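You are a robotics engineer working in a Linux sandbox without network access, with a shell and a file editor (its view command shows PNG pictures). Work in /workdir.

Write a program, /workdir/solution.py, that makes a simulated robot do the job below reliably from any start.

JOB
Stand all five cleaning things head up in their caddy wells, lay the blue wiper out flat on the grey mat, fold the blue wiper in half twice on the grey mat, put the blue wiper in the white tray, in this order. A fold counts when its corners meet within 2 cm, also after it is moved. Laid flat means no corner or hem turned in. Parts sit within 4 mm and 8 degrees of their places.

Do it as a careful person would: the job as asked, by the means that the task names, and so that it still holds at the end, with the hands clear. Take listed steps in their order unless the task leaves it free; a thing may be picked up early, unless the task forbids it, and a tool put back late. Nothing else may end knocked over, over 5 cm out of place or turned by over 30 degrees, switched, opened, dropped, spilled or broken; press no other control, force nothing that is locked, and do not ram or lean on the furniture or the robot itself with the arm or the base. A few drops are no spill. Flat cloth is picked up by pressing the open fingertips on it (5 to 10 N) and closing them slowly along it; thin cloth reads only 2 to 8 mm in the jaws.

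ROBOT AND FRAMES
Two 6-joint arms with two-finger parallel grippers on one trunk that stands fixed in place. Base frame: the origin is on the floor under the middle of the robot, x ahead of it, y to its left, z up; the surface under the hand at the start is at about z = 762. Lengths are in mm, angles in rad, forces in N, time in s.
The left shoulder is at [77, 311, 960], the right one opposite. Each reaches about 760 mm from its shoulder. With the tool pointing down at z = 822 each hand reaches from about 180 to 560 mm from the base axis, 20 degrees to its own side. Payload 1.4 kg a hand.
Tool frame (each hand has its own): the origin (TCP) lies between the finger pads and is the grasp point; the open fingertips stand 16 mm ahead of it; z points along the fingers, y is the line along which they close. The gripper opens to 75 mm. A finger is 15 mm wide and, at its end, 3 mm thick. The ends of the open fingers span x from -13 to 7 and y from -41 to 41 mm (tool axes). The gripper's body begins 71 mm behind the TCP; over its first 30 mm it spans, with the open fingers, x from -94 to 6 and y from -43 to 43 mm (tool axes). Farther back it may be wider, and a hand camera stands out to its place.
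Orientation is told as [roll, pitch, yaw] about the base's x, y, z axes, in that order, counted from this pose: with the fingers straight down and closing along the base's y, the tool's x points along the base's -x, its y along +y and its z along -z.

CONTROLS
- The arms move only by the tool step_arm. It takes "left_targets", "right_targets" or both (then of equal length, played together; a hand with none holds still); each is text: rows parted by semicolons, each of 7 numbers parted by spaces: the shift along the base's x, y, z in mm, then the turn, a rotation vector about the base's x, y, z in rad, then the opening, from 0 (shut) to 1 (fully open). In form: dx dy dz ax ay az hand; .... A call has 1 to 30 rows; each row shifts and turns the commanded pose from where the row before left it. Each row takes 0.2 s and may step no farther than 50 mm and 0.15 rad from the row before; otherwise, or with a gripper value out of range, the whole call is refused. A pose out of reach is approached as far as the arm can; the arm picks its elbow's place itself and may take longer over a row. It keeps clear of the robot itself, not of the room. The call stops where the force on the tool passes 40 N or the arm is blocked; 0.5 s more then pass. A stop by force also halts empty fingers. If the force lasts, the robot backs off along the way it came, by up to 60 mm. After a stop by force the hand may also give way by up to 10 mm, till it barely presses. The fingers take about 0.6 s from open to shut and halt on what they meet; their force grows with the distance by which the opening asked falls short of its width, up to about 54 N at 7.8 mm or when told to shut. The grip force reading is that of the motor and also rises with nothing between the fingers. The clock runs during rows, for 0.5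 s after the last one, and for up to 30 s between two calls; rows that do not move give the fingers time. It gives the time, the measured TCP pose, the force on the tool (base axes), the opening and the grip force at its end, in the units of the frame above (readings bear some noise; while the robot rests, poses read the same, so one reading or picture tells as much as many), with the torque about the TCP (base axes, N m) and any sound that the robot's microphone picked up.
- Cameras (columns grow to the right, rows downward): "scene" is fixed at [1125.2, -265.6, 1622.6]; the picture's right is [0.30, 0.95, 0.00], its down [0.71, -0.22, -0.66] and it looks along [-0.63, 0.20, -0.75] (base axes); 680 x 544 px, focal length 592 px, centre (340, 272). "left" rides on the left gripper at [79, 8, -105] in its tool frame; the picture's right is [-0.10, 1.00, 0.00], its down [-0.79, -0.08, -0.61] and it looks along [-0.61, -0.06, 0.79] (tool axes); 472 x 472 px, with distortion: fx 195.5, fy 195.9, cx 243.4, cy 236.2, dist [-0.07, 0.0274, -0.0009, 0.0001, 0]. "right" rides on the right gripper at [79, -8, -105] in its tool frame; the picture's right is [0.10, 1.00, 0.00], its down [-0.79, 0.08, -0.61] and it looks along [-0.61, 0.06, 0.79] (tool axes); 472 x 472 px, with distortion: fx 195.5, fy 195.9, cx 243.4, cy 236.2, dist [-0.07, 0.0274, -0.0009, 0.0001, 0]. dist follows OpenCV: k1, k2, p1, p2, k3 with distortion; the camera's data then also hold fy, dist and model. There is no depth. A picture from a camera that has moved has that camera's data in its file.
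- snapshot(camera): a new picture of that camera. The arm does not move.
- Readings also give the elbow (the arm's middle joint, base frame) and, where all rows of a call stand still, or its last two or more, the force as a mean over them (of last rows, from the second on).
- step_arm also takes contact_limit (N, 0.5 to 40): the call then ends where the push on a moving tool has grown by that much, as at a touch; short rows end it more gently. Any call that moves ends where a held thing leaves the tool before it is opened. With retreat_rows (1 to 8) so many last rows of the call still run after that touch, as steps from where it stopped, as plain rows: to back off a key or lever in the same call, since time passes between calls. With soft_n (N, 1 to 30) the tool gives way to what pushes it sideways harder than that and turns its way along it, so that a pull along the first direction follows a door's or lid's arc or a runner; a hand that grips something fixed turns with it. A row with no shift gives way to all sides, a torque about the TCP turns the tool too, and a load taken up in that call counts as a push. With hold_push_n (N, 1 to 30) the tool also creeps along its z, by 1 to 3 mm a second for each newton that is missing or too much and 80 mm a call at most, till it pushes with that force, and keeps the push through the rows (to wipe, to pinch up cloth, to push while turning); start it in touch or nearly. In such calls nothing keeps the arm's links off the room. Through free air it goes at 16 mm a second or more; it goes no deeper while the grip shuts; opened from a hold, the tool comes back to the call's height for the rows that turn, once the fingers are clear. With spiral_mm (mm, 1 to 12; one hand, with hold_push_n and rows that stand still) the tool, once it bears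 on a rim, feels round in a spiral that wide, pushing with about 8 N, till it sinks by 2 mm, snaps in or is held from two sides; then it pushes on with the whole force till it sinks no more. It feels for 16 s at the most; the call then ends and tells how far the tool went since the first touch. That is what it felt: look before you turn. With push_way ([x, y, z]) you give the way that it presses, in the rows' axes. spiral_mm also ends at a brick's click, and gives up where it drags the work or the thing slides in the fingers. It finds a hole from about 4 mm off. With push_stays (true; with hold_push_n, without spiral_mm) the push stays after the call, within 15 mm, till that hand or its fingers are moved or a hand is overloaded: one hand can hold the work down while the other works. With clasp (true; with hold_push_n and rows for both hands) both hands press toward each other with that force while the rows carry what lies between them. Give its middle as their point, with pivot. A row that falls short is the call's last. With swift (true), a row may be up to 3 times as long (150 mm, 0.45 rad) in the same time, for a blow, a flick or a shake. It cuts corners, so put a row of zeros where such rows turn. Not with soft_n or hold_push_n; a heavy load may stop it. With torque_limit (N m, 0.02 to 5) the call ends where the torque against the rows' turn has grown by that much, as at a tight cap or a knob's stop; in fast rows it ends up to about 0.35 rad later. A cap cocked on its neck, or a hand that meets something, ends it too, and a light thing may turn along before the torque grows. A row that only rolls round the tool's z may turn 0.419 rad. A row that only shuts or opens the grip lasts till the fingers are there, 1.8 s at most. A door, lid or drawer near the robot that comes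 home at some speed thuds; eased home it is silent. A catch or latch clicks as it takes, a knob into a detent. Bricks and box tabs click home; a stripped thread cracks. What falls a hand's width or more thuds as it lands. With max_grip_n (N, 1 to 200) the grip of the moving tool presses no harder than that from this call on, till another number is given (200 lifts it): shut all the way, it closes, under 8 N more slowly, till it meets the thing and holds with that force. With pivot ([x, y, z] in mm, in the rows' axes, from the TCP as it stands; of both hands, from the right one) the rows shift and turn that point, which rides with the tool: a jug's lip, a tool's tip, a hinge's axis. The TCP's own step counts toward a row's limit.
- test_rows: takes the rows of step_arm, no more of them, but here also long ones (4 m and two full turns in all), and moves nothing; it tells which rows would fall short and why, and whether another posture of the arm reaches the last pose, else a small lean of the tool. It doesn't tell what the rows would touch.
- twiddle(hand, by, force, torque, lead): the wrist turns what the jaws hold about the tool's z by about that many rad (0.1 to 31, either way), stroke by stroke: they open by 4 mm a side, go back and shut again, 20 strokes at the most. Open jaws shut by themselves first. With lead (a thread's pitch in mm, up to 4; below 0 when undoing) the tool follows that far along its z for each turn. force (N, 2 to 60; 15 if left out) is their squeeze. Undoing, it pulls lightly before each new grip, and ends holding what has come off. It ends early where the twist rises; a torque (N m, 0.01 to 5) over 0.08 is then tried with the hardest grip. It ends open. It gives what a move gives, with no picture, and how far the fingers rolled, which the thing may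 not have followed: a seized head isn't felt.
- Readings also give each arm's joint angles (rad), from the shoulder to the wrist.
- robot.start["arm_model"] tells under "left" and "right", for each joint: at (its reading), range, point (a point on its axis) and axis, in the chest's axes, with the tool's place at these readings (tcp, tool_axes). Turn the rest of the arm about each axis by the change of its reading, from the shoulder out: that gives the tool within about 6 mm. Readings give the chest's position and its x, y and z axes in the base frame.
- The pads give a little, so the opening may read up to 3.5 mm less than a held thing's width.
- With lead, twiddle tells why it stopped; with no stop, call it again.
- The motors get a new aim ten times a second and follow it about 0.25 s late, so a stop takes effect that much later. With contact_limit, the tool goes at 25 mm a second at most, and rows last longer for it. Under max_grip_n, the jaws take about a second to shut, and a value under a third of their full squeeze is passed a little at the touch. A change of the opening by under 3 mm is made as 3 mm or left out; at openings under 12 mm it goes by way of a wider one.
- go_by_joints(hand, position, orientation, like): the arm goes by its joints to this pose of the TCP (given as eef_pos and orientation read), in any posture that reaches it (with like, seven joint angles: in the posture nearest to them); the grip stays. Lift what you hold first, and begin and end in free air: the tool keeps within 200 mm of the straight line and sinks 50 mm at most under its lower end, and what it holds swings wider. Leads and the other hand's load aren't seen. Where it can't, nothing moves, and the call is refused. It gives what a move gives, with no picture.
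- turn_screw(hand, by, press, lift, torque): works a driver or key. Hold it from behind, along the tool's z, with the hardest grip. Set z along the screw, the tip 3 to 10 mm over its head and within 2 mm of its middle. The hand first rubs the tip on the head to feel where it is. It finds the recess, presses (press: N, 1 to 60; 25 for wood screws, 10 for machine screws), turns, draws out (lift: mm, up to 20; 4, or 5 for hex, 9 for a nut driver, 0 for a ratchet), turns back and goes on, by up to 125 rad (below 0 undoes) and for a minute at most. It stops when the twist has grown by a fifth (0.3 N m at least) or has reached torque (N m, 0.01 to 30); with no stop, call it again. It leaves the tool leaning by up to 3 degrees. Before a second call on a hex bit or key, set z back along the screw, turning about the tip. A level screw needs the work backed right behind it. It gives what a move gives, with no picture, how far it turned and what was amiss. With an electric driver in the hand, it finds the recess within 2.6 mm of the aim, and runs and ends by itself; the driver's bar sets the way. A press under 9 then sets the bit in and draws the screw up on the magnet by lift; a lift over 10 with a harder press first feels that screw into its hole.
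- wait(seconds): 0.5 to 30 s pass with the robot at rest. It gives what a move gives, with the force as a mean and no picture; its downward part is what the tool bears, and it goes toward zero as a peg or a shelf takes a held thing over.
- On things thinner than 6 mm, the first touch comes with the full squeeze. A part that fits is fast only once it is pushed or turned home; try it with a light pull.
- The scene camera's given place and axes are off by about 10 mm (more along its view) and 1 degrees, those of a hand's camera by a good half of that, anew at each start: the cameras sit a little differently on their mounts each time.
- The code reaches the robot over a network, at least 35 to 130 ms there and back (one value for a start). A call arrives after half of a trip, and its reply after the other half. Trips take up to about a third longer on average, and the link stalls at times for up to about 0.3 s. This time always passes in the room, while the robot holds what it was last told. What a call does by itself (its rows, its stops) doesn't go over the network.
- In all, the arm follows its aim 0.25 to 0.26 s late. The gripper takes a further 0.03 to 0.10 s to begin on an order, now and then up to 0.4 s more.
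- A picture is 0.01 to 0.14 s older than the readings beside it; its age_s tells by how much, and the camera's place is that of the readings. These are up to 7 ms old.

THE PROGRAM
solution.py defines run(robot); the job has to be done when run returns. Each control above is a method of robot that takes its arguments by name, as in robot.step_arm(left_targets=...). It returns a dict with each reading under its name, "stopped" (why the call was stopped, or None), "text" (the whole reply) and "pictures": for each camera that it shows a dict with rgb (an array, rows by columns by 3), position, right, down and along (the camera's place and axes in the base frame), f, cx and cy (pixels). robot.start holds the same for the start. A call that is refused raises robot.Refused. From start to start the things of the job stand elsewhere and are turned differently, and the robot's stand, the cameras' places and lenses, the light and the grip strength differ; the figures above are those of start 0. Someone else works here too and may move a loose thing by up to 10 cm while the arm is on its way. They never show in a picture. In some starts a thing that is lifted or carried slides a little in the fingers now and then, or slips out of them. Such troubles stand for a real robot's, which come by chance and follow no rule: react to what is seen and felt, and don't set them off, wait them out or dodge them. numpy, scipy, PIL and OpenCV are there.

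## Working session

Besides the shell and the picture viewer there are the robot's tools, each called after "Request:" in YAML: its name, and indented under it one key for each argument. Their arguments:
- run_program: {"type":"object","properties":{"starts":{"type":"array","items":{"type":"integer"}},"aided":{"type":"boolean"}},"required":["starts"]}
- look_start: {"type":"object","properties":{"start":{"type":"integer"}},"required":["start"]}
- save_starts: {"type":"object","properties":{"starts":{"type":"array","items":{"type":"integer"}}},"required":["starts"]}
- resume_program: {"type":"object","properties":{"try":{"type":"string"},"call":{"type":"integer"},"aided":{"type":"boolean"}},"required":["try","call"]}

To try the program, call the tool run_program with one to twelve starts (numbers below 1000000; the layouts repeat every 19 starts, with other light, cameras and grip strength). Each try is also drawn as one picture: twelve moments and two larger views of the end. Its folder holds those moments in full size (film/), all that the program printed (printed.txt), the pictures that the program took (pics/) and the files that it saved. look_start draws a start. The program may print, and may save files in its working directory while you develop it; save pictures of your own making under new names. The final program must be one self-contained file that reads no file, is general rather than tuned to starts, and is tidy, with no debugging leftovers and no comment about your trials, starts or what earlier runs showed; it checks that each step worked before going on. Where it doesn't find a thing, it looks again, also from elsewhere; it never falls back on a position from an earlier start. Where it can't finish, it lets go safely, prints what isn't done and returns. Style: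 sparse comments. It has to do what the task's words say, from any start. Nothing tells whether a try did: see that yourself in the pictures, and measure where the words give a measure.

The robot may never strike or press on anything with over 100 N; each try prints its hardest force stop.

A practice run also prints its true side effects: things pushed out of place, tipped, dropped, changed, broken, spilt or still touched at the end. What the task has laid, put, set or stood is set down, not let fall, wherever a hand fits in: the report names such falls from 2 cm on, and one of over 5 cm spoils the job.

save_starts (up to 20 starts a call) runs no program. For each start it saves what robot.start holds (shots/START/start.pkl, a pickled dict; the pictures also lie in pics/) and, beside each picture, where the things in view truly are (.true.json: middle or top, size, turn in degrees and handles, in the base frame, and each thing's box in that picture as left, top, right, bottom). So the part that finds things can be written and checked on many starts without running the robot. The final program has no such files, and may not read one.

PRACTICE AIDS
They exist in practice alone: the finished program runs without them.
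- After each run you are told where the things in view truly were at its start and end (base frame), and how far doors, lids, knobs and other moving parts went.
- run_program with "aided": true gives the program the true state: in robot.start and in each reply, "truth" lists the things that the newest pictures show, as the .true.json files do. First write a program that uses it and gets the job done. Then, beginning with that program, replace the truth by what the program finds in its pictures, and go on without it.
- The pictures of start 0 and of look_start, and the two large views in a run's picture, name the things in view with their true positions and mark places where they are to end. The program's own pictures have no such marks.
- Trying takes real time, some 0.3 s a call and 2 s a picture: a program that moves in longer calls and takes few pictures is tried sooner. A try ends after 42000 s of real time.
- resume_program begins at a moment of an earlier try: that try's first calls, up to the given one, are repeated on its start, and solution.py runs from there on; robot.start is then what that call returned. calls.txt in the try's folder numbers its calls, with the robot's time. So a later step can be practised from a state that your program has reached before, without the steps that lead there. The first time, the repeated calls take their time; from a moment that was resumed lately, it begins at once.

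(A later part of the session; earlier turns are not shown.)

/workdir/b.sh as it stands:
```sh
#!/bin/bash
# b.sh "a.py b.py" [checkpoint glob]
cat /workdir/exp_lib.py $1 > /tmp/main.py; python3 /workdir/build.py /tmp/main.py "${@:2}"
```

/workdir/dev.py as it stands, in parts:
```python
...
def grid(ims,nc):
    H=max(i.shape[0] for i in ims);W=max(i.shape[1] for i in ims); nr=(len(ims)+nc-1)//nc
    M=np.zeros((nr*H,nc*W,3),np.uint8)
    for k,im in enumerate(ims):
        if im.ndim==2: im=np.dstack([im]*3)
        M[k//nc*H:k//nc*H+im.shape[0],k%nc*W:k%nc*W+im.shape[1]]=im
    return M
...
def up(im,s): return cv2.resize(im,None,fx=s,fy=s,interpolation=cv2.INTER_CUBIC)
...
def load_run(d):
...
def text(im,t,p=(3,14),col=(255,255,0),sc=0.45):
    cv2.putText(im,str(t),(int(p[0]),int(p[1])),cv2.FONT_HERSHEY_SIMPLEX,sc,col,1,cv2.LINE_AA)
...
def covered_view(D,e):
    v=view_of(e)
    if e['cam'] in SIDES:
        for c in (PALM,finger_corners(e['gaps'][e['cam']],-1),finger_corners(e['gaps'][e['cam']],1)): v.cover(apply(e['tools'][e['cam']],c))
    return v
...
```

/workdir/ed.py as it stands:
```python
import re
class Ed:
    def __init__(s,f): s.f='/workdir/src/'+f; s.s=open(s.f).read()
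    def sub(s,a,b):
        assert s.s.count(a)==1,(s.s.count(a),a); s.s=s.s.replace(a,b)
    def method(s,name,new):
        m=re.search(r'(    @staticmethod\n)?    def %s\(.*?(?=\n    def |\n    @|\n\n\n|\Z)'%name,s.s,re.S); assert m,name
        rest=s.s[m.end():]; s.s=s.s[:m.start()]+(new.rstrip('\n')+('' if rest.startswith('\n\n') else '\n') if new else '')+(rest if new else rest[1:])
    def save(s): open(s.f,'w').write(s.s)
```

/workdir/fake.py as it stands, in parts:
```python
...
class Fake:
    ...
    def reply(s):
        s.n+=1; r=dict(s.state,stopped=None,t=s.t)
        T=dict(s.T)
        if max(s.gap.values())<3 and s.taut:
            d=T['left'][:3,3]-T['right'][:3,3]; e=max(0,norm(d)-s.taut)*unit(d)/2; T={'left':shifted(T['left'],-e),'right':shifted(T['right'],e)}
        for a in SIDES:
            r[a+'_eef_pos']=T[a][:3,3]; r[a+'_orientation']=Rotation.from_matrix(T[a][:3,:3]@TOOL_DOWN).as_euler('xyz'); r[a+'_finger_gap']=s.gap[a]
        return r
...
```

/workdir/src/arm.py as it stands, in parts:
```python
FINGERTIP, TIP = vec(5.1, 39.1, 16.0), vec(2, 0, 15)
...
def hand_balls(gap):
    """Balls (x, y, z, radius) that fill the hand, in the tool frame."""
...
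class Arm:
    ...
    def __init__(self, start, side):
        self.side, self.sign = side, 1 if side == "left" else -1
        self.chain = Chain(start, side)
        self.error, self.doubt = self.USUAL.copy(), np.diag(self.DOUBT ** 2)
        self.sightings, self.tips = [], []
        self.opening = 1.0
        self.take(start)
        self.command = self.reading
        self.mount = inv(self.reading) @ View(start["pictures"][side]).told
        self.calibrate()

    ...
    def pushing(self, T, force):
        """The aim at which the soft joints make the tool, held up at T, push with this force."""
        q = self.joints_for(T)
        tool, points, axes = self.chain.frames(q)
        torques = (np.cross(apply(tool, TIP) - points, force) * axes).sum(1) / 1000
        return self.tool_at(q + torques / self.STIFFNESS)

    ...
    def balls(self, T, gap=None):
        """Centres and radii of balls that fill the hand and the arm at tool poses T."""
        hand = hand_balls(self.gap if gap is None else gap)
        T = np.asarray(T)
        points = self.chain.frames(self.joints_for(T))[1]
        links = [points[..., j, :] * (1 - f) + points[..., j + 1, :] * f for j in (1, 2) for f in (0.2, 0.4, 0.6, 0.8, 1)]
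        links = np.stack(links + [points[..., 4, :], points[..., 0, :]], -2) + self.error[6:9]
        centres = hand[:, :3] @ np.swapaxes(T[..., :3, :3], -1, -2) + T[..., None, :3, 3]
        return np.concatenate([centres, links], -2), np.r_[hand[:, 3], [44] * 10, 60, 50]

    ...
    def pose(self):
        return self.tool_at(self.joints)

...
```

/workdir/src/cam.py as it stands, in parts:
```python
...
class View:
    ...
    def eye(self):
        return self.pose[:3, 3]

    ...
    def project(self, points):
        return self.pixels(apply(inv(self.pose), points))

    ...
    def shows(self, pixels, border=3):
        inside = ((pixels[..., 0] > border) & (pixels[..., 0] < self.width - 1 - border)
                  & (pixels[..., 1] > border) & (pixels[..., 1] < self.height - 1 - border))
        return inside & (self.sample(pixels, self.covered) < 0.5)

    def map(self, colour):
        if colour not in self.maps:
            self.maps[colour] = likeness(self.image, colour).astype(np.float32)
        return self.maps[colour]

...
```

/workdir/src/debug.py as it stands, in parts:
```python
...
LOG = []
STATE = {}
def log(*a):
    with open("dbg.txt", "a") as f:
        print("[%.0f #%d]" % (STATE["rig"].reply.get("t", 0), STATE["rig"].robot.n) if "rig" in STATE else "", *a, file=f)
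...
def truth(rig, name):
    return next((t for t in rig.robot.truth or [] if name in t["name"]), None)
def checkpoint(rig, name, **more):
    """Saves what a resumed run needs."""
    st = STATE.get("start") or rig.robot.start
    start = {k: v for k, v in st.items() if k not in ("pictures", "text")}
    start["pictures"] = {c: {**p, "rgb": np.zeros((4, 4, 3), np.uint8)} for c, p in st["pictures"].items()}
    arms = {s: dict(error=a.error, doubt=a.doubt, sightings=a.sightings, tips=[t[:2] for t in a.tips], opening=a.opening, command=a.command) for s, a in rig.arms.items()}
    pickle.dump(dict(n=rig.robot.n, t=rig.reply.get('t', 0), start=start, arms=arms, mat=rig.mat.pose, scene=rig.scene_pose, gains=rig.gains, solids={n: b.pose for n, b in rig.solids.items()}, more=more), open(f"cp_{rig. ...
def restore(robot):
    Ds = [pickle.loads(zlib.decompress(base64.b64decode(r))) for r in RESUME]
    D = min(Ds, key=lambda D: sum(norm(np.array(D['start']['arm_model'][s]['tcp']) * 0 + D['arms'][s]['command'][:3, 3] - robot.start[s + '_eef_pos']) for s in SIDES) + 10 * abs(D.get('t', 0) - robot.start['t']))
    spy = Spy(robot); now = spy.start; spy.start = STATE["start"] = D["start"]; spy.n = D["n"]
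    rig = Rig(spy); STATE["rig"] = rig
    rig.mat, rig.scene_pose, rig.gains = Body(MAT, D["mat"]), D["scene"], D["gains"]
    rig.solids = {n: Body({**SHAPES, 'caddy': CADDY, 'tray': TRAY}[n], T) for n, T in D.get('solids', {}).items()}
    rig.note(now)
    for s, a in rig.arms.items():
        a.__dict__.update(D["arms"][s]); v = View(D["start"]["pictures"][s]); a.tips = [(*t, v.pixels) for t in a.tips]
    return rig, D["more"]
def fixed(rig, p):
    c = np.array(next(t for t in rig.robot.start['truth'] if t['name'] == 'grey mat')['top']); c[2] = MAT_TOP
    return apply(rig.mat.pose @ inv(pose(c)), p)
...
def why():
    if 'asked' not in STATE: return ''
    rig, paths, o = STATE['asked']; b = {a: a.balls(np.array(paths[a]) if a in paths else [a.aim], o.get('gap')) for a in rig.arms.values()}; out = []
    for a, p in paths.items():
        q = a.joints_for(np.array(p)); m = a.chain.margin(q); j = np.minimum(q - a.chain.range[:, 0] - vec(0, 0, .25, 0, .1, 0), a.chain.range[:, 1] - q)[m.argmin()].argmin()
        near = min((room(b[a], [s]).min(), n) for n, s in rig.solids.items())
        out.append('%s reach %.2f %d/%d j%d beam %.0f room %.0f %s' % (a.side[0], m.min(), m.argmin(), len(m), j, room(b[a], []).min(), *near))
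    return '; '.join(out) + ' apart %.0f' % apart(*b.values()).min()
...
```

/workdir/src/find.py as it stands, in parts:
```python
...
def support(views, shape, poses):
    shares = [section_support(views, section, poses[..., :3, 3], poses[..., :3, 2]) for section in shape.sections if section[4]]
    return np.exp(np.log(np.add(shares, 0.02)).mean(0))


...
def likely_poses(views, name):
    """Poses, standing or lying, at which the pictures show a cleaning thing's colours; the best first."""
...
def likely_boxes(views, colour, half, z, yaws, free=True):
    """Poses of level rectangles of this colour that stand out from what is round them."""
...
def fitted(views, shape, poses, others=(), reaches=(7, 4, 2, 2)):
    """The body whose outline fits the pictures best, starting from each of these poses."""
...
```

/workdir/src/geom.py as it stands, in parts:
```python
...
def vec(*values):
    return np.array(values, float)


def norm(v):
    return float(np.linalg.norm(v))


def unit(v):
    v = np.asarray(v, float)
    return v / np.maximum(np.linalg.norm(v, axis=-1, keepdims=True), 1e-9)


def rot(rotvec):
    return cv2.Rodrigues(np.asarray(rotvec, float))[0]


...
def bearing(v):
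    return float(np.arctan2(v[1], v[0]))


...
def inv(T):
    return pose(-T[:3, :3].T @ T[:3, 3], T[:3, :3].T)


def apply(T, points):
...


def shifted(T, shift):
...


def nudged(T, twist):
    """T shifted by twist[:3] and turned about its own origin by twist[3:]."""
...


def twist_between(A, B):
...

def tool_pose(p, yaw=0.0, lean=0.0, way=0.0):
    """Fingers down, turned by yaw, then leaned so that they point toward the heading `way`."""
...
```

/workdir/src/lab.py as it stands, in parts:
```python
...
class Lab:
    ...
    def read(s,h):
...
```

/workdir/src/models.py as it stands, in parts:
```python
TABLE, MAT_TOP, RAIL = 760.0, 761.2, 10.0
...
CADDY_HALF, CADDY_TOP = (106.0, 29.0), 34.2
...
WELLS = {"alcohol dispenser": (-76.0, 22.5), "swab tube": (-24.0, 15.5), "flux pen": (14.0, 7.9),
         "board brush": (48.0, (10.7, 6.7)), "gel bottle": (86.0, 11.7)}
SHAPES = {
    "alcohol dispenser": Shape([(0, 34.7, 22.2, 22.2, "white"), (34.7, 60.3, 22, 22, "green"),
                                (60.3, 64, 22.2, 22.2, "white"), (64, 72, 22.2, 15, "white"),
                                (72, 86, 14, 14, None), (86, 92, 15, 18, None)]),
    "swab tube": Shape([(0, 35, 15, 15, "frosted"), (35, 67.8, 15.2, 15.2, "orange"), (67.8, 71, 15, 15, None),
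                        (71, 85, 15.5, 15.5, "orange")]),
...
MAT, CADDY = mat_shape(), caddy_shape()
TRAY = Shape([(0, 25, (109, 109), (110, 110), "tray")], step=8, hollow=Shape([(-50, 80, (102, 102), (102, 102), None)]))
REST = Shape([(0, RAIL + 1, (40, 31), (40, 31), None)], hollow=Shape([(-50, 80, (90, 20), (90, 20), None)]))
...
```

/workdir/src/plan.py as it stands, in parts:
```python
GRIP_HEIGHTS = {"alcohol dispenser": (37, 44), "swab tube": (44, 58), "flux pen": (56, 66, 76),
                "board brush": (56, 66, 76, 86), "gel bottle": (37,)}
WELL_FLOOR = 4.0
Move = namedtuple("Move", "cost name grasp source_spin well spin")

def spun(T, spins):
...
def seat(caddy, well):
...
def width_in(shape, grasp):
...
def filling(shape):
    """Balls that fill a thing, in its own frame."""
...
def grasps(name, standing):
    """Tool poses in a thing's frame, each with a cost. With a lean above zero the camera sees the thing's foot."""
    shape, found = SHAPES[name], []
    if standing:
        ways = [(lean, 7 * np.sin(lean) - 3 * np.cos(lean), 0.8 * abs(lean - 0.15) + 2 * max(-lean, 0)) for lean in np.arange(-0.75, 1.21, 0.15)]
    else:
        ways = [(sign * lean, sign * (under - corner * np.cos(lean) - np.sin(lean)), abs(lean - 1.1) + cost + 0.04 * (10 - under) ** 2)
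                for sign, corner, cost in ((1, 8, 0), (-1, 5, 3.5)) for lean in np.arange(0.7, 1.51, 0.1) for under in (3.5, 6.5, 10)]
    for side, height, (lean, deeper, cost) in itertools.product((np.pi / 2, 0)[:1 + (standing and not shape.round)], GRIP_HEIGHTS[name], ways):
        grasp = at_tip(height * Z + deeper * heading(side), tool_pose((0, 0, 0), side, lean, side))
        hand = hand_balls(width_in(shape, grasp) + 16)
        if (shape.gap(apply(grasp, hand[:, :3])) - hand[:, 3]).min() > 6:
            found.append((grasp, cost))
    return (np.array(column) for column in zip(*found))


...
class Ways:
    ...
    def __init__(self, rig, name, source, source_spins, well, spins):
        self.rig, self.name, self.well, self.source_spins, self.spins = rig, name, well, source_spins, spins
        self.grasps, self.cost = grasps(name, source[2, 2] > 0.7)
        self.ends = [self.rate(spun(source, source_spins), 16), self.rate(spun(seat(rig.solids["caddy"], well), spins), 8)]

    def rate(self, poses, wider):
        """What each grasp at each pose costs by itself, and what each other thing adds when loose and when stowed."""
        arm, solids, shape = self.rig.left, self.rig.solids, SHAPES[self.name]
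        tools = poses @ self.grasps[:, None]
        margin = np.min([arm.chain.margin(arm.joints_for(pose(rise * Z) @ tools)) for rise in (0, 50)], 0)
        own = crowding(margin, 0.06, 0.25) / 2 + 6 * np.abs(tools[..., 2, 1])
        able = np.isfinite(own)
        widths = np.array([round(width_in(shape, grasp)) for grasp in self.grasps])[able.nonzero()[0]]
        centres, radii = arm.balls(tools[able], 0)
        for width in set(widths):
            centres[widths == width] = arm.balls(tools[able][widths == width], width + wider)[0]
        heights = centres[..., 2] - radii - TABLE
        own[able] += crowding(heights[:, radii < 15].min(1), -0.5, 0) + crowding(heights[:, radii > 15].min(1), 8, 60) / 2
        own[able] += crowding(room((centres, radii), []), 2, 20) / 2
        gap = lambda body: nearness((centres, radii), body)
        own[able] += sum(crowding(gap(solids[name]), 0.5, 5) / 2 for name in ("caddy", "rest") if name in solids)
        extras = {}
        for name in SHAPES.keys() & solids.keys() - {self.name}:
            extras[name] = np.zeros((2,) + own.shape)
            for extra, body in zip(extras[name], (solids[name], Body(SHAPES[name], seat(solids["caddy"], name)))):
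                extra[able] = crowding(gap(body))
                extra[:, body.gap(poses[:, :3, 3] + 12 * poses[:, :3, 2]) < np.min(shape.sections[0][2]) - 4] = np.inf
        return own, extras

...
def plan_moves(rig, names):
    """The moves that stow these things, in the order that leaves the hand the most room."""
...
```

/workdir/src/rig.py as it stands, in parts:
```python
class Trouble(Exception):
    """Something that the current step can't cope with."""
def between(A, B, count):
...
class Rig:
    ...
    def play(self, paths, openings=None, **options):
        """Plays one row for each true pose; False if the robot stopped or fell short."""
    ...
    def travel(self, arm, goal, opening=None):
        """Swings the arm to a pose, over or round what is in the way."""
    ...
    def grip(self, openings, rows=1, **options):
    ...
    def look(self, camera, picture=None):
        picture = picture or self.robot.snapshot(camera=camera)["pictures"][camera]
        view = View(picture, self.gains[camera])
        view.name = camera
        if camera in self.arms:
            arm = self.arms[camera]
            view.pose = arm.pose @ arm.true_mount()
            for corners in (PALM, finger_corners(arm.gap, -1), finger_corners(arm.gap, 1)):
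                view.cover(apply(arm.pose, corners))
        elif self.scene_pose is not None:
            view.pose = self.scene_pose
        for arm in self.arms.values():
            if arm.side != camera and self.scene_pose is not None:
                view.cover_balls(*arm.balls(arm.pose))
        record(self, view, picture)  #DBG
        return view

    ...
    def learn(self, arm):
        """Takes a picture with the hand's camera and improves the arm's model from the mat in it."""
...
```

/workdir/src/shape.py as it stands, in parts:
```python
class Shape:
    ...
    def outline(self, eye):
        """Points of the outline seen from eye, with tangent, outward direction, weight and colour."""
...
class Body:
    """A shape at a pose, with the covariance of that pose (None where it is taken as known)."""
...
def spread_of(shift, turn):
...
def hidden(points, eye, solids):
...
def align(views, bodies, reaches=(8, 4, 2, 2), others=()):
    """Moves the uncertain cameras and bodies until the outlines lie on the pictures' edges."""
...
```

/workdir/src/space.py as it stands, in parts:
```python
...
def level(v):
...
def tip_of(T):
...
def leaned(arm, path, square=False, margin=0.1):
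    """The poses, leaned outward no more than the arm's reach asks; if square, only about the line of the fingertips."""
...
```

```bash
cd /workdir && cat > src/stow.py <<'E'
def upright_of(T):
    """The pose of a round thing with its spin taken out."""
    axis = T[:3, 2]
    across = unit(np.cross(Y, axis) if axis[2] > 0.7 else np.cross(Z, axis))
    return pose(T[:3, 3], np.c_[across, np.cross(axis, across), axis])


class Stower:
    """Finds the cleaning things and stands them in their wells with the left hand."""

    LOOKS = ((330, 480, 990, -0.9, 0.1), (300, 300, 1000, 0, 0), (330, 150, 990, 0.9, 0.1), (490, 360, 970, 0.2, 0.4))
    MORE_LOOKS = ((420, 560, 960, 0.3, 0.3), (590, 300, 950, 0, 0.7), (480, 80, 960, 0.3, 0.4), (300, 60, 980, -0.6, 0.1))

    def __init__(self, rig):
        self.rig, self.arm, self.solids = rig, rig.left, rig.solids
        self.held = None

    def others(self, name):
        return [body for other, body in self.solids.items() if other not in (name, "rest", "tray")]

    def locate(self, views, name):
        """Looks for a thing all over these pictures."""
        if name == "caddy":
            boxes = likely_boxes(views, "slate", CADDY_HALF, TABLE + CADDY_TOP, np.arange(36) * np.pi / 36)
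            body = fitted(views, CADDY, [T for box in boxes for T in spun(box, (0, np.pi))])
        else:
            well = seat(self.solids["caddy"], name)
            poses = likely_poses(views, name) + [well] * bool(support(views, SHAPES[name], well) > 0.2)
            body = fitted(views, SHAPES[name], poses, self.others(name))
        self.solids.pop(name, None)
        if body and body.share > 0.35 and body.support > 0.3:
            self.note(name, body)
        compare(self.rig, "locate", name, body)  #DBG
        return name in self.solids

    def note(self, name, body):
        if body.shape.round:
            body.pose = upright_of(body.pose)
        self.solids[name] = body
        if name == "board brush" and "rest" not in self.solids and abs(body.pose[2, 3] - TABLE - RAIL - 5) < 4:
            self.solids["rest"] = Body(REST, pose(level(apply(body.pose, (-19, 0, 62.5))) + TABLE * Z, rot(bearing(body.pose[:3, 0]) * Z)))

    def survey(self):
        rig, arm, views = self.rig, self.arm, []
        STATE["tag"] = "find"  #DBG
        for looks in (self.LOOKS, self.MORE_LOOKS):
            for x, y, z, yaw, lean in looks:
                rig.travel(arm, leaned(arm, tool_pose((x, y, z), yaw, lean, yaw))[0], 1.0)
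                views.append(rig.learn(arm) if len(arm.sightings) < 12 else rig.look(arm.side))
            views.append(rig.look("scene"))
            for name in SHAPES:
                self.solids.pop(name, None)
            if self.locate(views, "caddy") and all([self.locate(views, name) for name in SHAPES]):
                return
        if "caddy" not in self.solids:
            raise Trouble("the caddy isn't in sight")

    def seated(self, name):
        if name not in self.solids:
            return False
        off = inv(seat(self.solids["caddy"], name)) @ self.solids[name].pose
        return norm(off[:2, 3] + 30 * off[:2, 2]) < 5 and abs(off[2, 3]) < 5 and off[2, 2] > 0.98

    def confirm(self, views, name):
        """Corrects a thing's pose by these pictures."""
        old = self.solids[name]
        body = fitted(views, old.shape, [old.pose], self.others(name))
        compare(self.rig, "confirm", name, body)  #DBG
        if body.share < 0.3 or body.support < 0.2:
            raise Trouble(f"the {name} isn't where it was seen")
        self.note(name, body)

    def descend(self, goal, heights, point=TIP, opening=None):
        """Comes down in steps, each aimed beyond its goal by what the arm trailed in the one before."""
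        arm = self.arm
        for height in heights:
            lag = np.clip(apply(arm.aim, point) - apply(arm.pose, point), -9, 9)
            if not self.rig.move({arm: shifted(goal, height * Z + lag)}, 12, opening and {arm: opening}):
                raise Trouble("the left hand was stopped")

    def take(self, move):
        rig, arm, name, shape = self.rig, self.arm, move.name, SHAPES[move.name]
        goal = lambda: spun(self.solids[name].pose, move.source_spin) @ move.grasp
        width, top = width_in(shape, move.grasp), apply(self.solids[name].pose, shape.length * Z)[2]
        centres, radii = arm.balls(goal())
        near = max(top + 18 - tip_of(goal())[2], 40)
        STATE["tag"] = "hover"  #DBG
        rig.travel(arm, leaned(arm, shifted(goal(), (TABLE + 140 - (centres[:-12, 2] - radii[:-12]).min()) * Z))[0], 1.0)
        views = [rig.look(arm.side)]
        self.confirm(views, name)
        rig.travel(arm, shifted(goal(), near * Z), min(1.0, (width + 30) / 75))
        views.append(rig.look(arm.side))
        self.confirm(views, name)
        self.descend(goal(), (near - 12, 14, 5, 0), opening=(width + WIDER) / 75)
        log("at", arm.tip - tip_of(goal()), arm.force); STATE["tag"] = "at"; rig.look(arm.side)  #DBG
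        rig.grip({arm: 0.0}, 3, max_grip_n=SQUEEZE[name])
        log("gap", arm.gap - width, arm.squeeze); STATE["tag"] = "shut"; rig.look(arm.side)  #DBG
        if abs(arm.gap - width + 1.5) > 4.5:
            raise Trouble(f"the fingers missed the {name}")
        # The jaws centre the thing and set it square to them.
        held = inv(arm.pose) @ spun(self.solids.pop(name).pose, move.source_spin)
        off = twist_between(np.eye(4), held @ move.grasp) * vec(1, 0, 1, 0, 1, 0)
        self.hold(shape, nudged(np.eye(4), off) @ inv(move.grasp))
        self.source = arm.pose
        rig.move({arm: shifted(goal0 := arm.pose, 45 * Z)}, 12)

    def hold(self, shape, held):
        balls = filling(shape)
        self.held, self.arm.load = held, np.c_[apply(held, balls[:, :3]), balls[:, 3]]

    def sight(self, move):
        """Measures in one picture how the thing sits in the hand and where the caddy is."""
        arm, shape = self.arm, SHAPES[move.name]
        if arm.gap < width_in(shape, move.grasp) - 6:
            raise Trouble(f"the {move.name} has slipped out of the fingers")
        view, tries = self.rig.look(arm.side), []
        for shift, turn, reaches in ((1.2, 1.5, (5, 3, 2, 2)), (5, 12, (24, 16, 10, 6, 3, 2))):
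            T, lever = arm.pose @ self.held, np.kron(np.eye(2), arm.pose[:3, :3])
            lever[:3, 3:] = np.cross(arm.pose[:3, :3].T, T[:3, 3] - arm.tip).T
            tries.append(Body(shape, T, lever @ spread_of((shift, 0.7, shift), (0.7, turn, 0.7)) @ lever.T))
            align([view], tries[-1:], reaches, self.others(move.name))
        thing = tries[int(tries[1].found > 1.25 * tries[0].found)]
        compare(self.rig, "sight%d" % tries.index(thing), move.name, thing, apply(inv(arm.pose), thing.pose[:3, 3]) - self.held[:3, 3])  #DBG
        self.hold(shape, inv(arm.pose) @ thing.pose)
        caddy = fitted([view], CADDY, [self.solids["caddy"].pose], [thing, *self.others("caddy")])
        compare(self.rig, "sight", "caddy", caddy, seat(caddy, move.well)[:3, 3] - seat(self.solids["caddy"], move.well)[:3, 3]); LOG[-1]["bodies"] = {move.name: thing.pose, "caddy": caddy.pose}  #DBG
        if caddy.share < 0.4:
            raise Trouble("the caddy isn't where it was seen")
        self.solids["caddy"] = caddy

    def insert(self, move):
        rig, arm, depth = self.rig, self.arm, CADDY_TOP - WELL_FLOOR
        goal = lambda: spun(seat(self.solids["caddy"], move.well), move.spin) @ inv(self.held)
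        foot = lambda: self.held[:3, 3]
        miss = lambda: apply(arm.pose, foot()) - apply(goal(), foot())
        STATE["tag"] = "sight"  #DBG
        rig.travel(arm, shifted(goal(), (depth + 30) * Z))
        self.sight(move)
        self.descend(goal(), (depth + 14,), foot())
        self.sight(move)
        for height in (6, 4, 3, 2.5):
            self.descend(goal(), (depth + height,), foot())
            if height < 5 and norm(miss()[:2]) < 0.6:
                break
        log("rim", miss(), arm.force)  #DBG
        lag = apply(arm.aim, foot()) - apply(arm.pose, foot())
        rig.move({arm: shifted(goal(), lag + (depth - 8) * Z)}, 4)
        log("in", miss(), arm.force); STATE["tag"] = "in"; rig.look(arm.side)  #DBG
        if miss()[2] > depth - 4:
            rig.play({arm: [arm.aim] * 3}, hold_push_n=4, spiral_mm=6, push_way=[0, 0, -1])
            log("SPIRAL", miss(), arm.force, {k: v for k, v in rig.reply.items() if not k.startswith(("left", "right", "chest", "text", "truth", "pictures"))})  #DBG
        rig.move({arm: [shifted(goal(), lag), shifted(arm.pushing(goal(), -3 * Z), lag - 2 * Z)]}, 6)
        log("home", miss(), arm.force)  #DBG
        rig.move({arm: arm.pose}, 6)
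        rig.grip({arm: (width_in(SHAPES[move.name], move.grasp) + 8) / 75}, max_grip_n=200)
        self.solids[move.name] = Body(SHAPES[move.name], goal() @ self.held)
        self.held, arm.load = None, np.zeros((0, 4))
        rig.play({arm: leaned(arm, between(arm.aim, shifted(arm.aim, (SHAPES[move.name].length + 20 - tip_of(move.grasp)[2]) * Z), 6))})
        STATE["tag"] = "left"; compare(rig, "left", move.name, fitted([rig.look(arm.side)], SHAPES[move.name], [self.solids[move.name].pose], self.others(move.name)))  #DBG

    def stow_all(self):
        self.survey()
        checkpoint(self.rig, "found")  #DBG
        for _ in range(8):
            names = [name for name in SHAPES if name in self.solids and not self.seated(name)]
            if not names:
                break
            move = plan_moves(self.rig, names)[0]
            log("MOVE", move.name, move.well == move.name, "cost %.1f lean %.1f" % (move.cost, np.arctan2(-move.grasp[2, 0], -move.grasp[2, 2])))  #DBG
            self.take(move)
            self.insert(move)
            checkpoint(self.rig, "stowed")  #DBG
        self.survey()
E
cat > /tmp/e.py <<'E'
exec(open('/workdir/ed.py').read())
e=Ed('plan.py')
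e.sub("WELL_FLOOR = 4.0\n",'SQUEEZE = {"alcohol dispenser": 30, "swab tube": 20, "flux pen": 35, "board brush": 40, "gel bottle": 20}\nWELL_FLOOR, WIDER = 4.0, 13.0\n')
e.sub("source_spins), 16)","source_spins), WIDER)"); e.sub("grasp) + 16)","grasp) + WIDER)"); e.sub(".min() > 6:",".min() > 4:")
e.sub("for rise in (0, 50)","for rise in (0, 60)")
e.save()
e=Ed('stow.py'); e.sub("goal0 := arm.pose","arm.pose"); e.save()
e=Ed('arm.py')
e.sub("        self.opening = 1.0\n","        self.opening, self.load = 1.0, np.zeros((0, 4))\n")
e.sub("hand = hand_balls(self.gap if gap is None else gap)","hand = np.r_[self.load, hand_balls(self.gap if gap is None else gap)]")
e.sub("fill the hand and the arm at","fill the load, the hand and the arm at")
e.save()
e=Ed('debug.py')
e.sub("{**SHAPES, 'caddy': CADDY, 'tray': TRAY}[n]","{**SHAPES, 'caddy': CADDY, 'tray': TRAY, 'rest': REST}[n]")
e.s+='''def compare(rig, tag, name, b, *more):
    t = truth(rig, name)
    if b is None: return log(tag, name, 'NONE')
    LOG[-1].setdefault('bodies', {})[name] = b.pose
    d = '' if not t else '%s tilt %.0f/%.0f' % (apply(b.pose, t['size'][2] / 2 * Z) - fixed(rig, np.array(t['centre'])), np.degrees(np.arccos(b.pose[2, 2])), t['tilt'])
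    log(tag, name.split()[-1][:3], 's%.2f f%.0f u%.2f' % (b.share, b.found, b.support), d, *more)
def seats(rig):
    T = {}
    for e in LOG[-6:]: T.update({t['name']: t for t in e['truth'] or []})
    if 'cleaning caddy' not in T: return
    c = T['cleaning caddy']; C = pose(c['centre'], rot(np.radians(c['yaw']) * Z)); out = []
    for n in SHAPES:
        t = next((t for k, t in T.items() if n in k), None)
        out.append(n.split()[1][:3] + (' ?' if not t else ' %s t%.0f' % ((apply(inv(C), t['centre']) - vec(WELLS[n][0], 0, t['size'][2] / 2 - 18)).round().astype(int).tolist(), t['tilt'])))
    log('SEATS', *out)
'''
e.save()
E
python3 /tmp/e.py; echo "geom debug kin cam shape models arm space rig find plan stow sheet cloth folds" > parts.txt
cat > exp_h.py <<'E'
def main(rig):
    s = Stower(rig)
    if 'rest' not in rig.solids: rig.solids.clear()
    try: s.stow_all()
    except Trouble as t: log('TROUBLE', t, why())
    seats(rig)
E
./b.sh exp_h.py runs/090_start0/cp_*cal.pkl
```

```text
resume from ['runs/090_start0/cp_0053_cal.pkl']
```

Request:
resume_program:
  try: "090_start0"
  call: 53
  aided: true

```text
start 0: the program ran to its end; ended at 312 s after 162 calls; force stops 0; side effects: none; picture: runs/092_start0/film.png
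truly, at the start (base frame, mm): cleaning caddy middle [390.0, 441.0, 778.0], turned -166.0 degrees; alcohol dispenser middle [415.0, 206.0, 806.0], turned 11.0 degrees; swab tube middle [405.0, 326.0, 803.0], turned 45.0 degrees; flux pen middle [266.0, 281.0, 767.0], turned 1.0 degrees; board brush middle [335.0, 279.0, 776.0], turned 3.0 degrees; cleaning gel bottle middle [536.0, 252.0, 804.0], turned 68.0 degrees; blue wiper middle [356.0, -339.0, 783.0], its own corners [[290.0, -286.0, 769.0], [348.0, -405.0, 761.0], [368.0, -409.0, 761.0], [383.0, -223.0, 763.0]], 27% lying open; grey mat top [455.0, -50.0, 762.0], turned -90.0 degrees; wiper tray top [600.0, -375.0, 764.0], turned -90.0 degrees; white tray middle [600.0, -375.0, 772.0], turned -90.0 degrees
truly, at the end (base frame, mm): cleaning caddy middle [390.0, 441.0, 778.0], turned -166.0 degrees; alcohol dispenser middle [464.0, 459.0, 812.0], turned 70.0 degrees; swab tube middle [413.0, 448.0, 809.0], turned 149.0 degrees; flux pen middle [376.0, 438.0, 826.0], turned -4.0 degrees; board brush middle [343.0, 430.0, 830.0], turned -166.0 degrees; cleaning gel bottle middle [307.0, 421.0, 810.0], turned -52.0 degrees; blue wiper middle [356.0, -339.0, 783.0], its own corners [[290.0, -286.0, 769.0], [348.0, -405.0, 761.0], [368.0, -409.0, 761.0], [383.0, -223.0, 763.0]], 27% lying open; grey mat top [455.0, -50.0, 762.0], turned -90.0 degrees; wiper tray top [600.0, -375.0, 764.0], turned -90.0 degrees; white tray middle [600.0, -375.0, 772.0], turned -90.0 degrees
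```

```bash
cd /workdir && sed -E 's/\. +/ /g; s/ +/ /g' runs/092_start0/dbg.txt | cut -c1-420
```

```text
[87 #55] register left reach 9 found 57 share 0.87 [ 0.2 0.4 -0 0 -0 0.1]
[90 #57] register left reach 7 found 124 share 0.93 [-0 -0.8 -0.1 -0 0.1 0.1]
[92 #59] register left reach 6 found 106 share 0.99 [ 0.5 -0.1 -0.2 -0 -0.1 0 ]
[95 #61] register left reach 7 found 67 share 0.96 [-0.2 0.3 -0.3 0.1 0.1 0 ]
[95 #62] locate cad s1.00 f641 u1.00 [ 0.1 -0.4 1.7] tilt 0/0
[95 #62] locate dis s0.68 f193 u0.79 [-0.4 -0.4 0.9] tilt 0/0
[95 #62] locate tub s0.82 f178 u0.89 [0.3 0.2 0.6] tilt 0/0
[95 #62] locate pen s0.89 f173 u0.92 [0.7 0.1 0.2] tilt 90/90
[95 #62] locate bru s0.65 f98 u0.82 [ 0.6 -0.3 0.3] tilt 90/90
[95 #62] locate bot s0.76 f167 u0.90 [-0.1 0.3 0.3] tilt 0/0
[95 #62] MOVE flux pen True cost 2.3 lean 1.2
[111 #64] confirm pen s0.93 f64 u0.77 [ 0.3 -0.8 0.3] tilt 90/90
[112 #66] confirm pen s0.94 f161 u0.88 [-0.1 -0.8 -0.1] tilt 90/90
[116 #70] at [0.5 0.6 5.2] [-0.9 -0.5 6.5]
[118 #72] gap -0.9000000000000004 30.9
[126 #76] sight0 pen s0.93 f57 u0.00 [-0.6 -1.7 1.6] tilt 0/0 [ 0.4 -0.3 1 ]
[126 #76] sight cad s1.00 f225 u1.00 [-0.2 -1.4 3.7] tilt 0/0 [-0.3 -1 2 ]
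[127 #78] sight0 pen s0.92 f56 u0.00 [ 1 -0.5 2.7] tilt 1/0 [-0.3 0 1 ]
[127 #78] sight cad s0.94 f237 u1.00 [-0.3 -0.8 4.2] tilt 0/0 [-0.1 0.7 0.5]
[130 #81] rim [ 0.4 -0.2 33.5] [-0.9 -0.5 1.3]
[131 #82] in [ 2.3 0.1 27.9] [-3.8 -1.3 4.9]
[136 #84] stopped stopped in row 3 (left hand): it sank and bears again, or is held from two sides; the commanded pose is now the measured one []
[136 #84] SPIRAL [ 3.4 -0.4 1.1] [1.1 0.2 0.4] {'stopped': 'stopped in row 3 (left hand): it sank and bears again, or is held from two sides; the commanded pose is now the measured one', 't': 136.4, 'the left tool went since the first touch': [-1.4, -1.0, -28.3], 'stopped in row 3 (left hand)': 'it sank and bears again, or is held from two sides; the commanded pose is now the measured one'}
[139 #85] home [ 1.9 -0.4 -0.5] [0.1 1 2.4]
[144 #89] left pen s0.80 f83 u0.70 [ 1.4 -0.6 3 ] tilt 0/0
[144 #89] MOVE swab tube True cost 0.0 lean 0.2
[148 #91] confirm tub s0.89 f75 u0.64 [-0.1 -1.4 0.9] tilt 0/0
[149 #93] confirm tub s0.89 f160 u0.80 [-0.2 -1.5 0.5] tilt 0/0
[153 #97] at [-0.2 0.3 -0.3] [0.3 0 0.5]
[155 #99] gap -1.1000000000000014 16.4
[162 #103] sight0 tub s0.68 f39 u0.00 [ 0.5 1.3 -0.7] tilt 0/0 [ 1 -0.2 0.3]
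[162 #103] sight cad s0.93 f151 u1.00 [-0.2 1.4 0.9] tilt 0/0 [ 0.1 2.2 -3.2]
[163 #105] sight0 tub s0.66 f27 u0.00 [ 0.2 2.4 -0.7] tilt 0/1 [ 0.1 -0 0 ]
[163 #105] sight cad s0.93 f138 u1.00 [-0.5 2.1 -0.1] tilt 0/0 [-0.2 0.7 -0.9]
[165 #107] rim [-0.5 0.2 34.9] [ 0.7 -0.5 -0.2]
[167 #108] in [-0.1 -0.9 22.2] [-1.1 -0.6 0.4]
[169 #110] home [0.6 1.3 1.1] [ 1.3 -0.3 4.8]
[173 #114] left tub s0.86 f42 u0.28 [ 1.5 2.4 -0.9] tilt 0/0
[173 #114] MOVE alcohol dispenser True cost 0.0 lean 0.2
[178 #116] confirm dis s0.76 f80 u0.59 [-1.2 -2.1 1.7] tilt 0/0
[179 #118] confirm dis s0.73 f163 u0.72 [-1.4 -1.7 1.9] tilt 0/0
[184 #122] at [-0.6 0.7 -0 ] [-0.1 -1.1 0.6]
[186 #124] gap -1.5 25.6
[190 #128] sight0 dis s0.78 f65 u0.00 [ 0.6 -0 0.5] tilt 0/0 [ 1.2 -0.1 0.2]
[190 #128] sight cad s0.87 f127 u1.00 [ 0.2 -0.3 0.3] tilt 1/0 [ 0.7 -2.4 0.3]
[191 #130] sight0 dis s0.76 f64 u0.00 [ 0.3 -1.1 0.7] tilt 0/0 [ 0 0 -0.]
[191 #130] sight cad s0.79 f108 u1.00 [ 0.6 -0.9 0.3] tilt 1/0 [ 0.5 -0.8 0 ]
[195 #134] rim [ 0.5 0.7 32 ] [-0.8 -0.9 -1.4]
[196 #135] in [ 1 -0.1 23.9] [-0.1 0.4 0.3]
[198 #137] home [-0 0.8 1.6] [-1.5 0.3 3.4]
[202 #141] left dis s0.56 f53 u0.57 [1.1 0.4 0.1] tilt 0/0
[202 #141] MOVE gel bottle True cost 0.0 lean 0.2
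[205 #143] confirm bot s0.75 f54 u0.62 [-1.1 -2.4 0.5] tilt 0/0
[207 #145] confirm bot s0.75 f116 u0.79 [-1.3 -2.1 1 ] tilt 0/0
[212 #149] at [-0.3 0.1 0.8] [-0.6 -0.4 0.2]
[214 #151] gap -0.8999999999999986 16.2
[224 #156] sight0 bot s0.89 f52 u0.00 [-2.2 2.4 0.5] tilt 1/1 [ 1.4 -0.3 0.6]
[224 #156] sight cad s0.92 f175 u1.00 [-1.6 2.3 1.1] tilt 0/0 [-2.2 3 0.9]
[226 #158] sight0 bot s0.76 f45 u0.00 [-2.6 2.9 -0.4] tilt 1/0 [ 0.2 -0.2 0 ]
[226 #158] sight cad s0.93 f171 u1.00 [-2.2 2.6 0.7] tilt 0/0 [-0.6 0.2 -0.2]
[228 #160] rim [ 0 -0.5 33.3] [-0.6 1.1 -0.7]
[229 #161] in [ 1 -0.5 23.7] [0 1.3 0.1]
[231 #163] home [ 0.6 -0.8 0.6] [ 0.3 -0.3 5 ]
[236 #167] left bot s0.75 f50 u0.28 [-2.9 2.1 -0.9] tilt 0/0
[236 #167] MOVE board brush True cost 4.1 lean 1.0
[244 #170] confirm bru s0.60 f45 u0.67 [ 0.1 -1.9 1.4] tilt 89/90
[246 #172] confirm bru s0.56 f103 u0.74 [-0.3 -1.6 0.8] tilt 89/90
[250 #176] at [-1.1 -0 -0.7] [ 1.9 -2 -1.6]
[252 #178] gap -0.3999999999999986 31.8
[262 #183] sight0 bru s0.49 f51 u0.00 [ 0.4 -0.3 1.6] tilt 0/2 [-0.4 1.2 0.6]
[262 #183] sight cad s0.90 f145 u1.00 [0.3 2.5 2.3] tilt 0/0 [2.4 0 1.6]
[263 #185] sight0 bru s0.59 f63 u0.00 [0.9 0.4 1.8] tilt 0/1 [0 0.2 1.5]
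[263 #185] sight cad s0.92 f175 u1.00 [0.2 2.2 2.7] tilt 0/0 [-0 -0.3 0.4]
[267 #189] rim [ 0.1 -0.3 33.5] [-1.1 0.5 -0.2]
[268 #190] in [ 2.1 2.1 30.2] [ 0.2 -0.4 5.2]
[282 #192] stopped stopped in row 3 (left hand): it sank and bears again, or is held from two sides; the commanded pose is now the measured one []
[282 #192] SPIRAL [-1.9 6.2 2.3] [-0.1 -0.5 0.1] {'stopped': 'stopped in row 3 (left hand): it sank and bears again, or is held from two sides; the commanded pose is now the measured one', 't': 281.5, 'the left tool went since the first touch': [-6.8, -0.5, -29.7], 'stopped in row 3 (left hand)': 'it sank and bears again, or is held from two sides; the commanded pose is now the measured one'}
[283 #193] home [-2.4 4.9 2.3] [-1.1 -0.6 4 ]
[287 #197] left bru s0.85 f94 u0.73 [-0.8 5.5 0.4] tilt 0/0
[301 #206] locate cad s0.26 f46 u1.00 [ -18.4 -745.6 -0.3] tilt 0/0
[311 #215] locate cad s0.25 f94 u1.00 [ -18.9 -745.6 -0.8] tilt 1/0
[311 #215] TROUBLE the caddy isn't in sight l reach 0.24 7/8 j3 beam 149 room 140 rest apart 291
[311 #215] SEATS dis [0, 0, 6] t0 tub [0, -1, 6] t0 pen [0, 0, 6] t0 bru [0, -1, 6] t0 bot [-1, -1, 6] t0
```

```bash
cd /workdir && cat > tv.py <<'E'
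exec(open('dev.py').read())
# tv.py run tags ncols [first last] : hand pictures with fitted outlines
ims=[]; lo,hi=(map(int,sys.argv[4:6]) if len(sys.argv)>5 else (0,9999)); S=float(os.environ.get('S',1.5))
for r in sys.argv[1].split(','):
  if ':' in r: r,a=r.split(':'); lo,hi=map(int,a.split('-'))
  D=load_run('runs/'+r)
  for e in D['log']:
    if (sys.argv[2]=='all' or e['tag'] in sys.argv[2].split(',')) and lo<=e['n']<=hi:
        v=covered_view(D,e); im=up(np.clip(255*(v.image/255)**.75,0,255).astype(np.uint8),S)
        for n,T in e.get('bodies',{}).items():
            b=Body({**SHAPES,'caddy':CADDY,'tray':TRAY}[n],T); w=apply(T,b.shape.outline(apply(inv(T),v.eye))[0]); px=v.project(w[~hidden(w,v.eye,[b])])
            for p in (px[v.shows(px)]+.5)*S: im[int(p[1]),int(p[0])]=(255,0,0) if n!='caddy' else (255,255,0)
        if e['cam']!='scene': im=im[:int(330*S),int(70*S):int(400*S)][::-1,::-1] if not os.environ.get('FULL') else im[::-1,::-1]
        else: im=cv2.resize(im,None,fx=330/680,fy=330/680,interpolation=cv2.INTER_AREA)
        im=np.ascontiguousarray(im); text(im,f"{r[4:]} #{e['n']} {e['tag']}"); ims.append(im)
save('a',grid(ims,int(sys.argv[3])))
E
S=1.4 python3 tv.py 092_start0:70-84,092_start0:104-106,092_start0:129-131,092_start0:157-159,092_start0:177-192 at,sight,in,shut 4
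```

```text
(no output)
```

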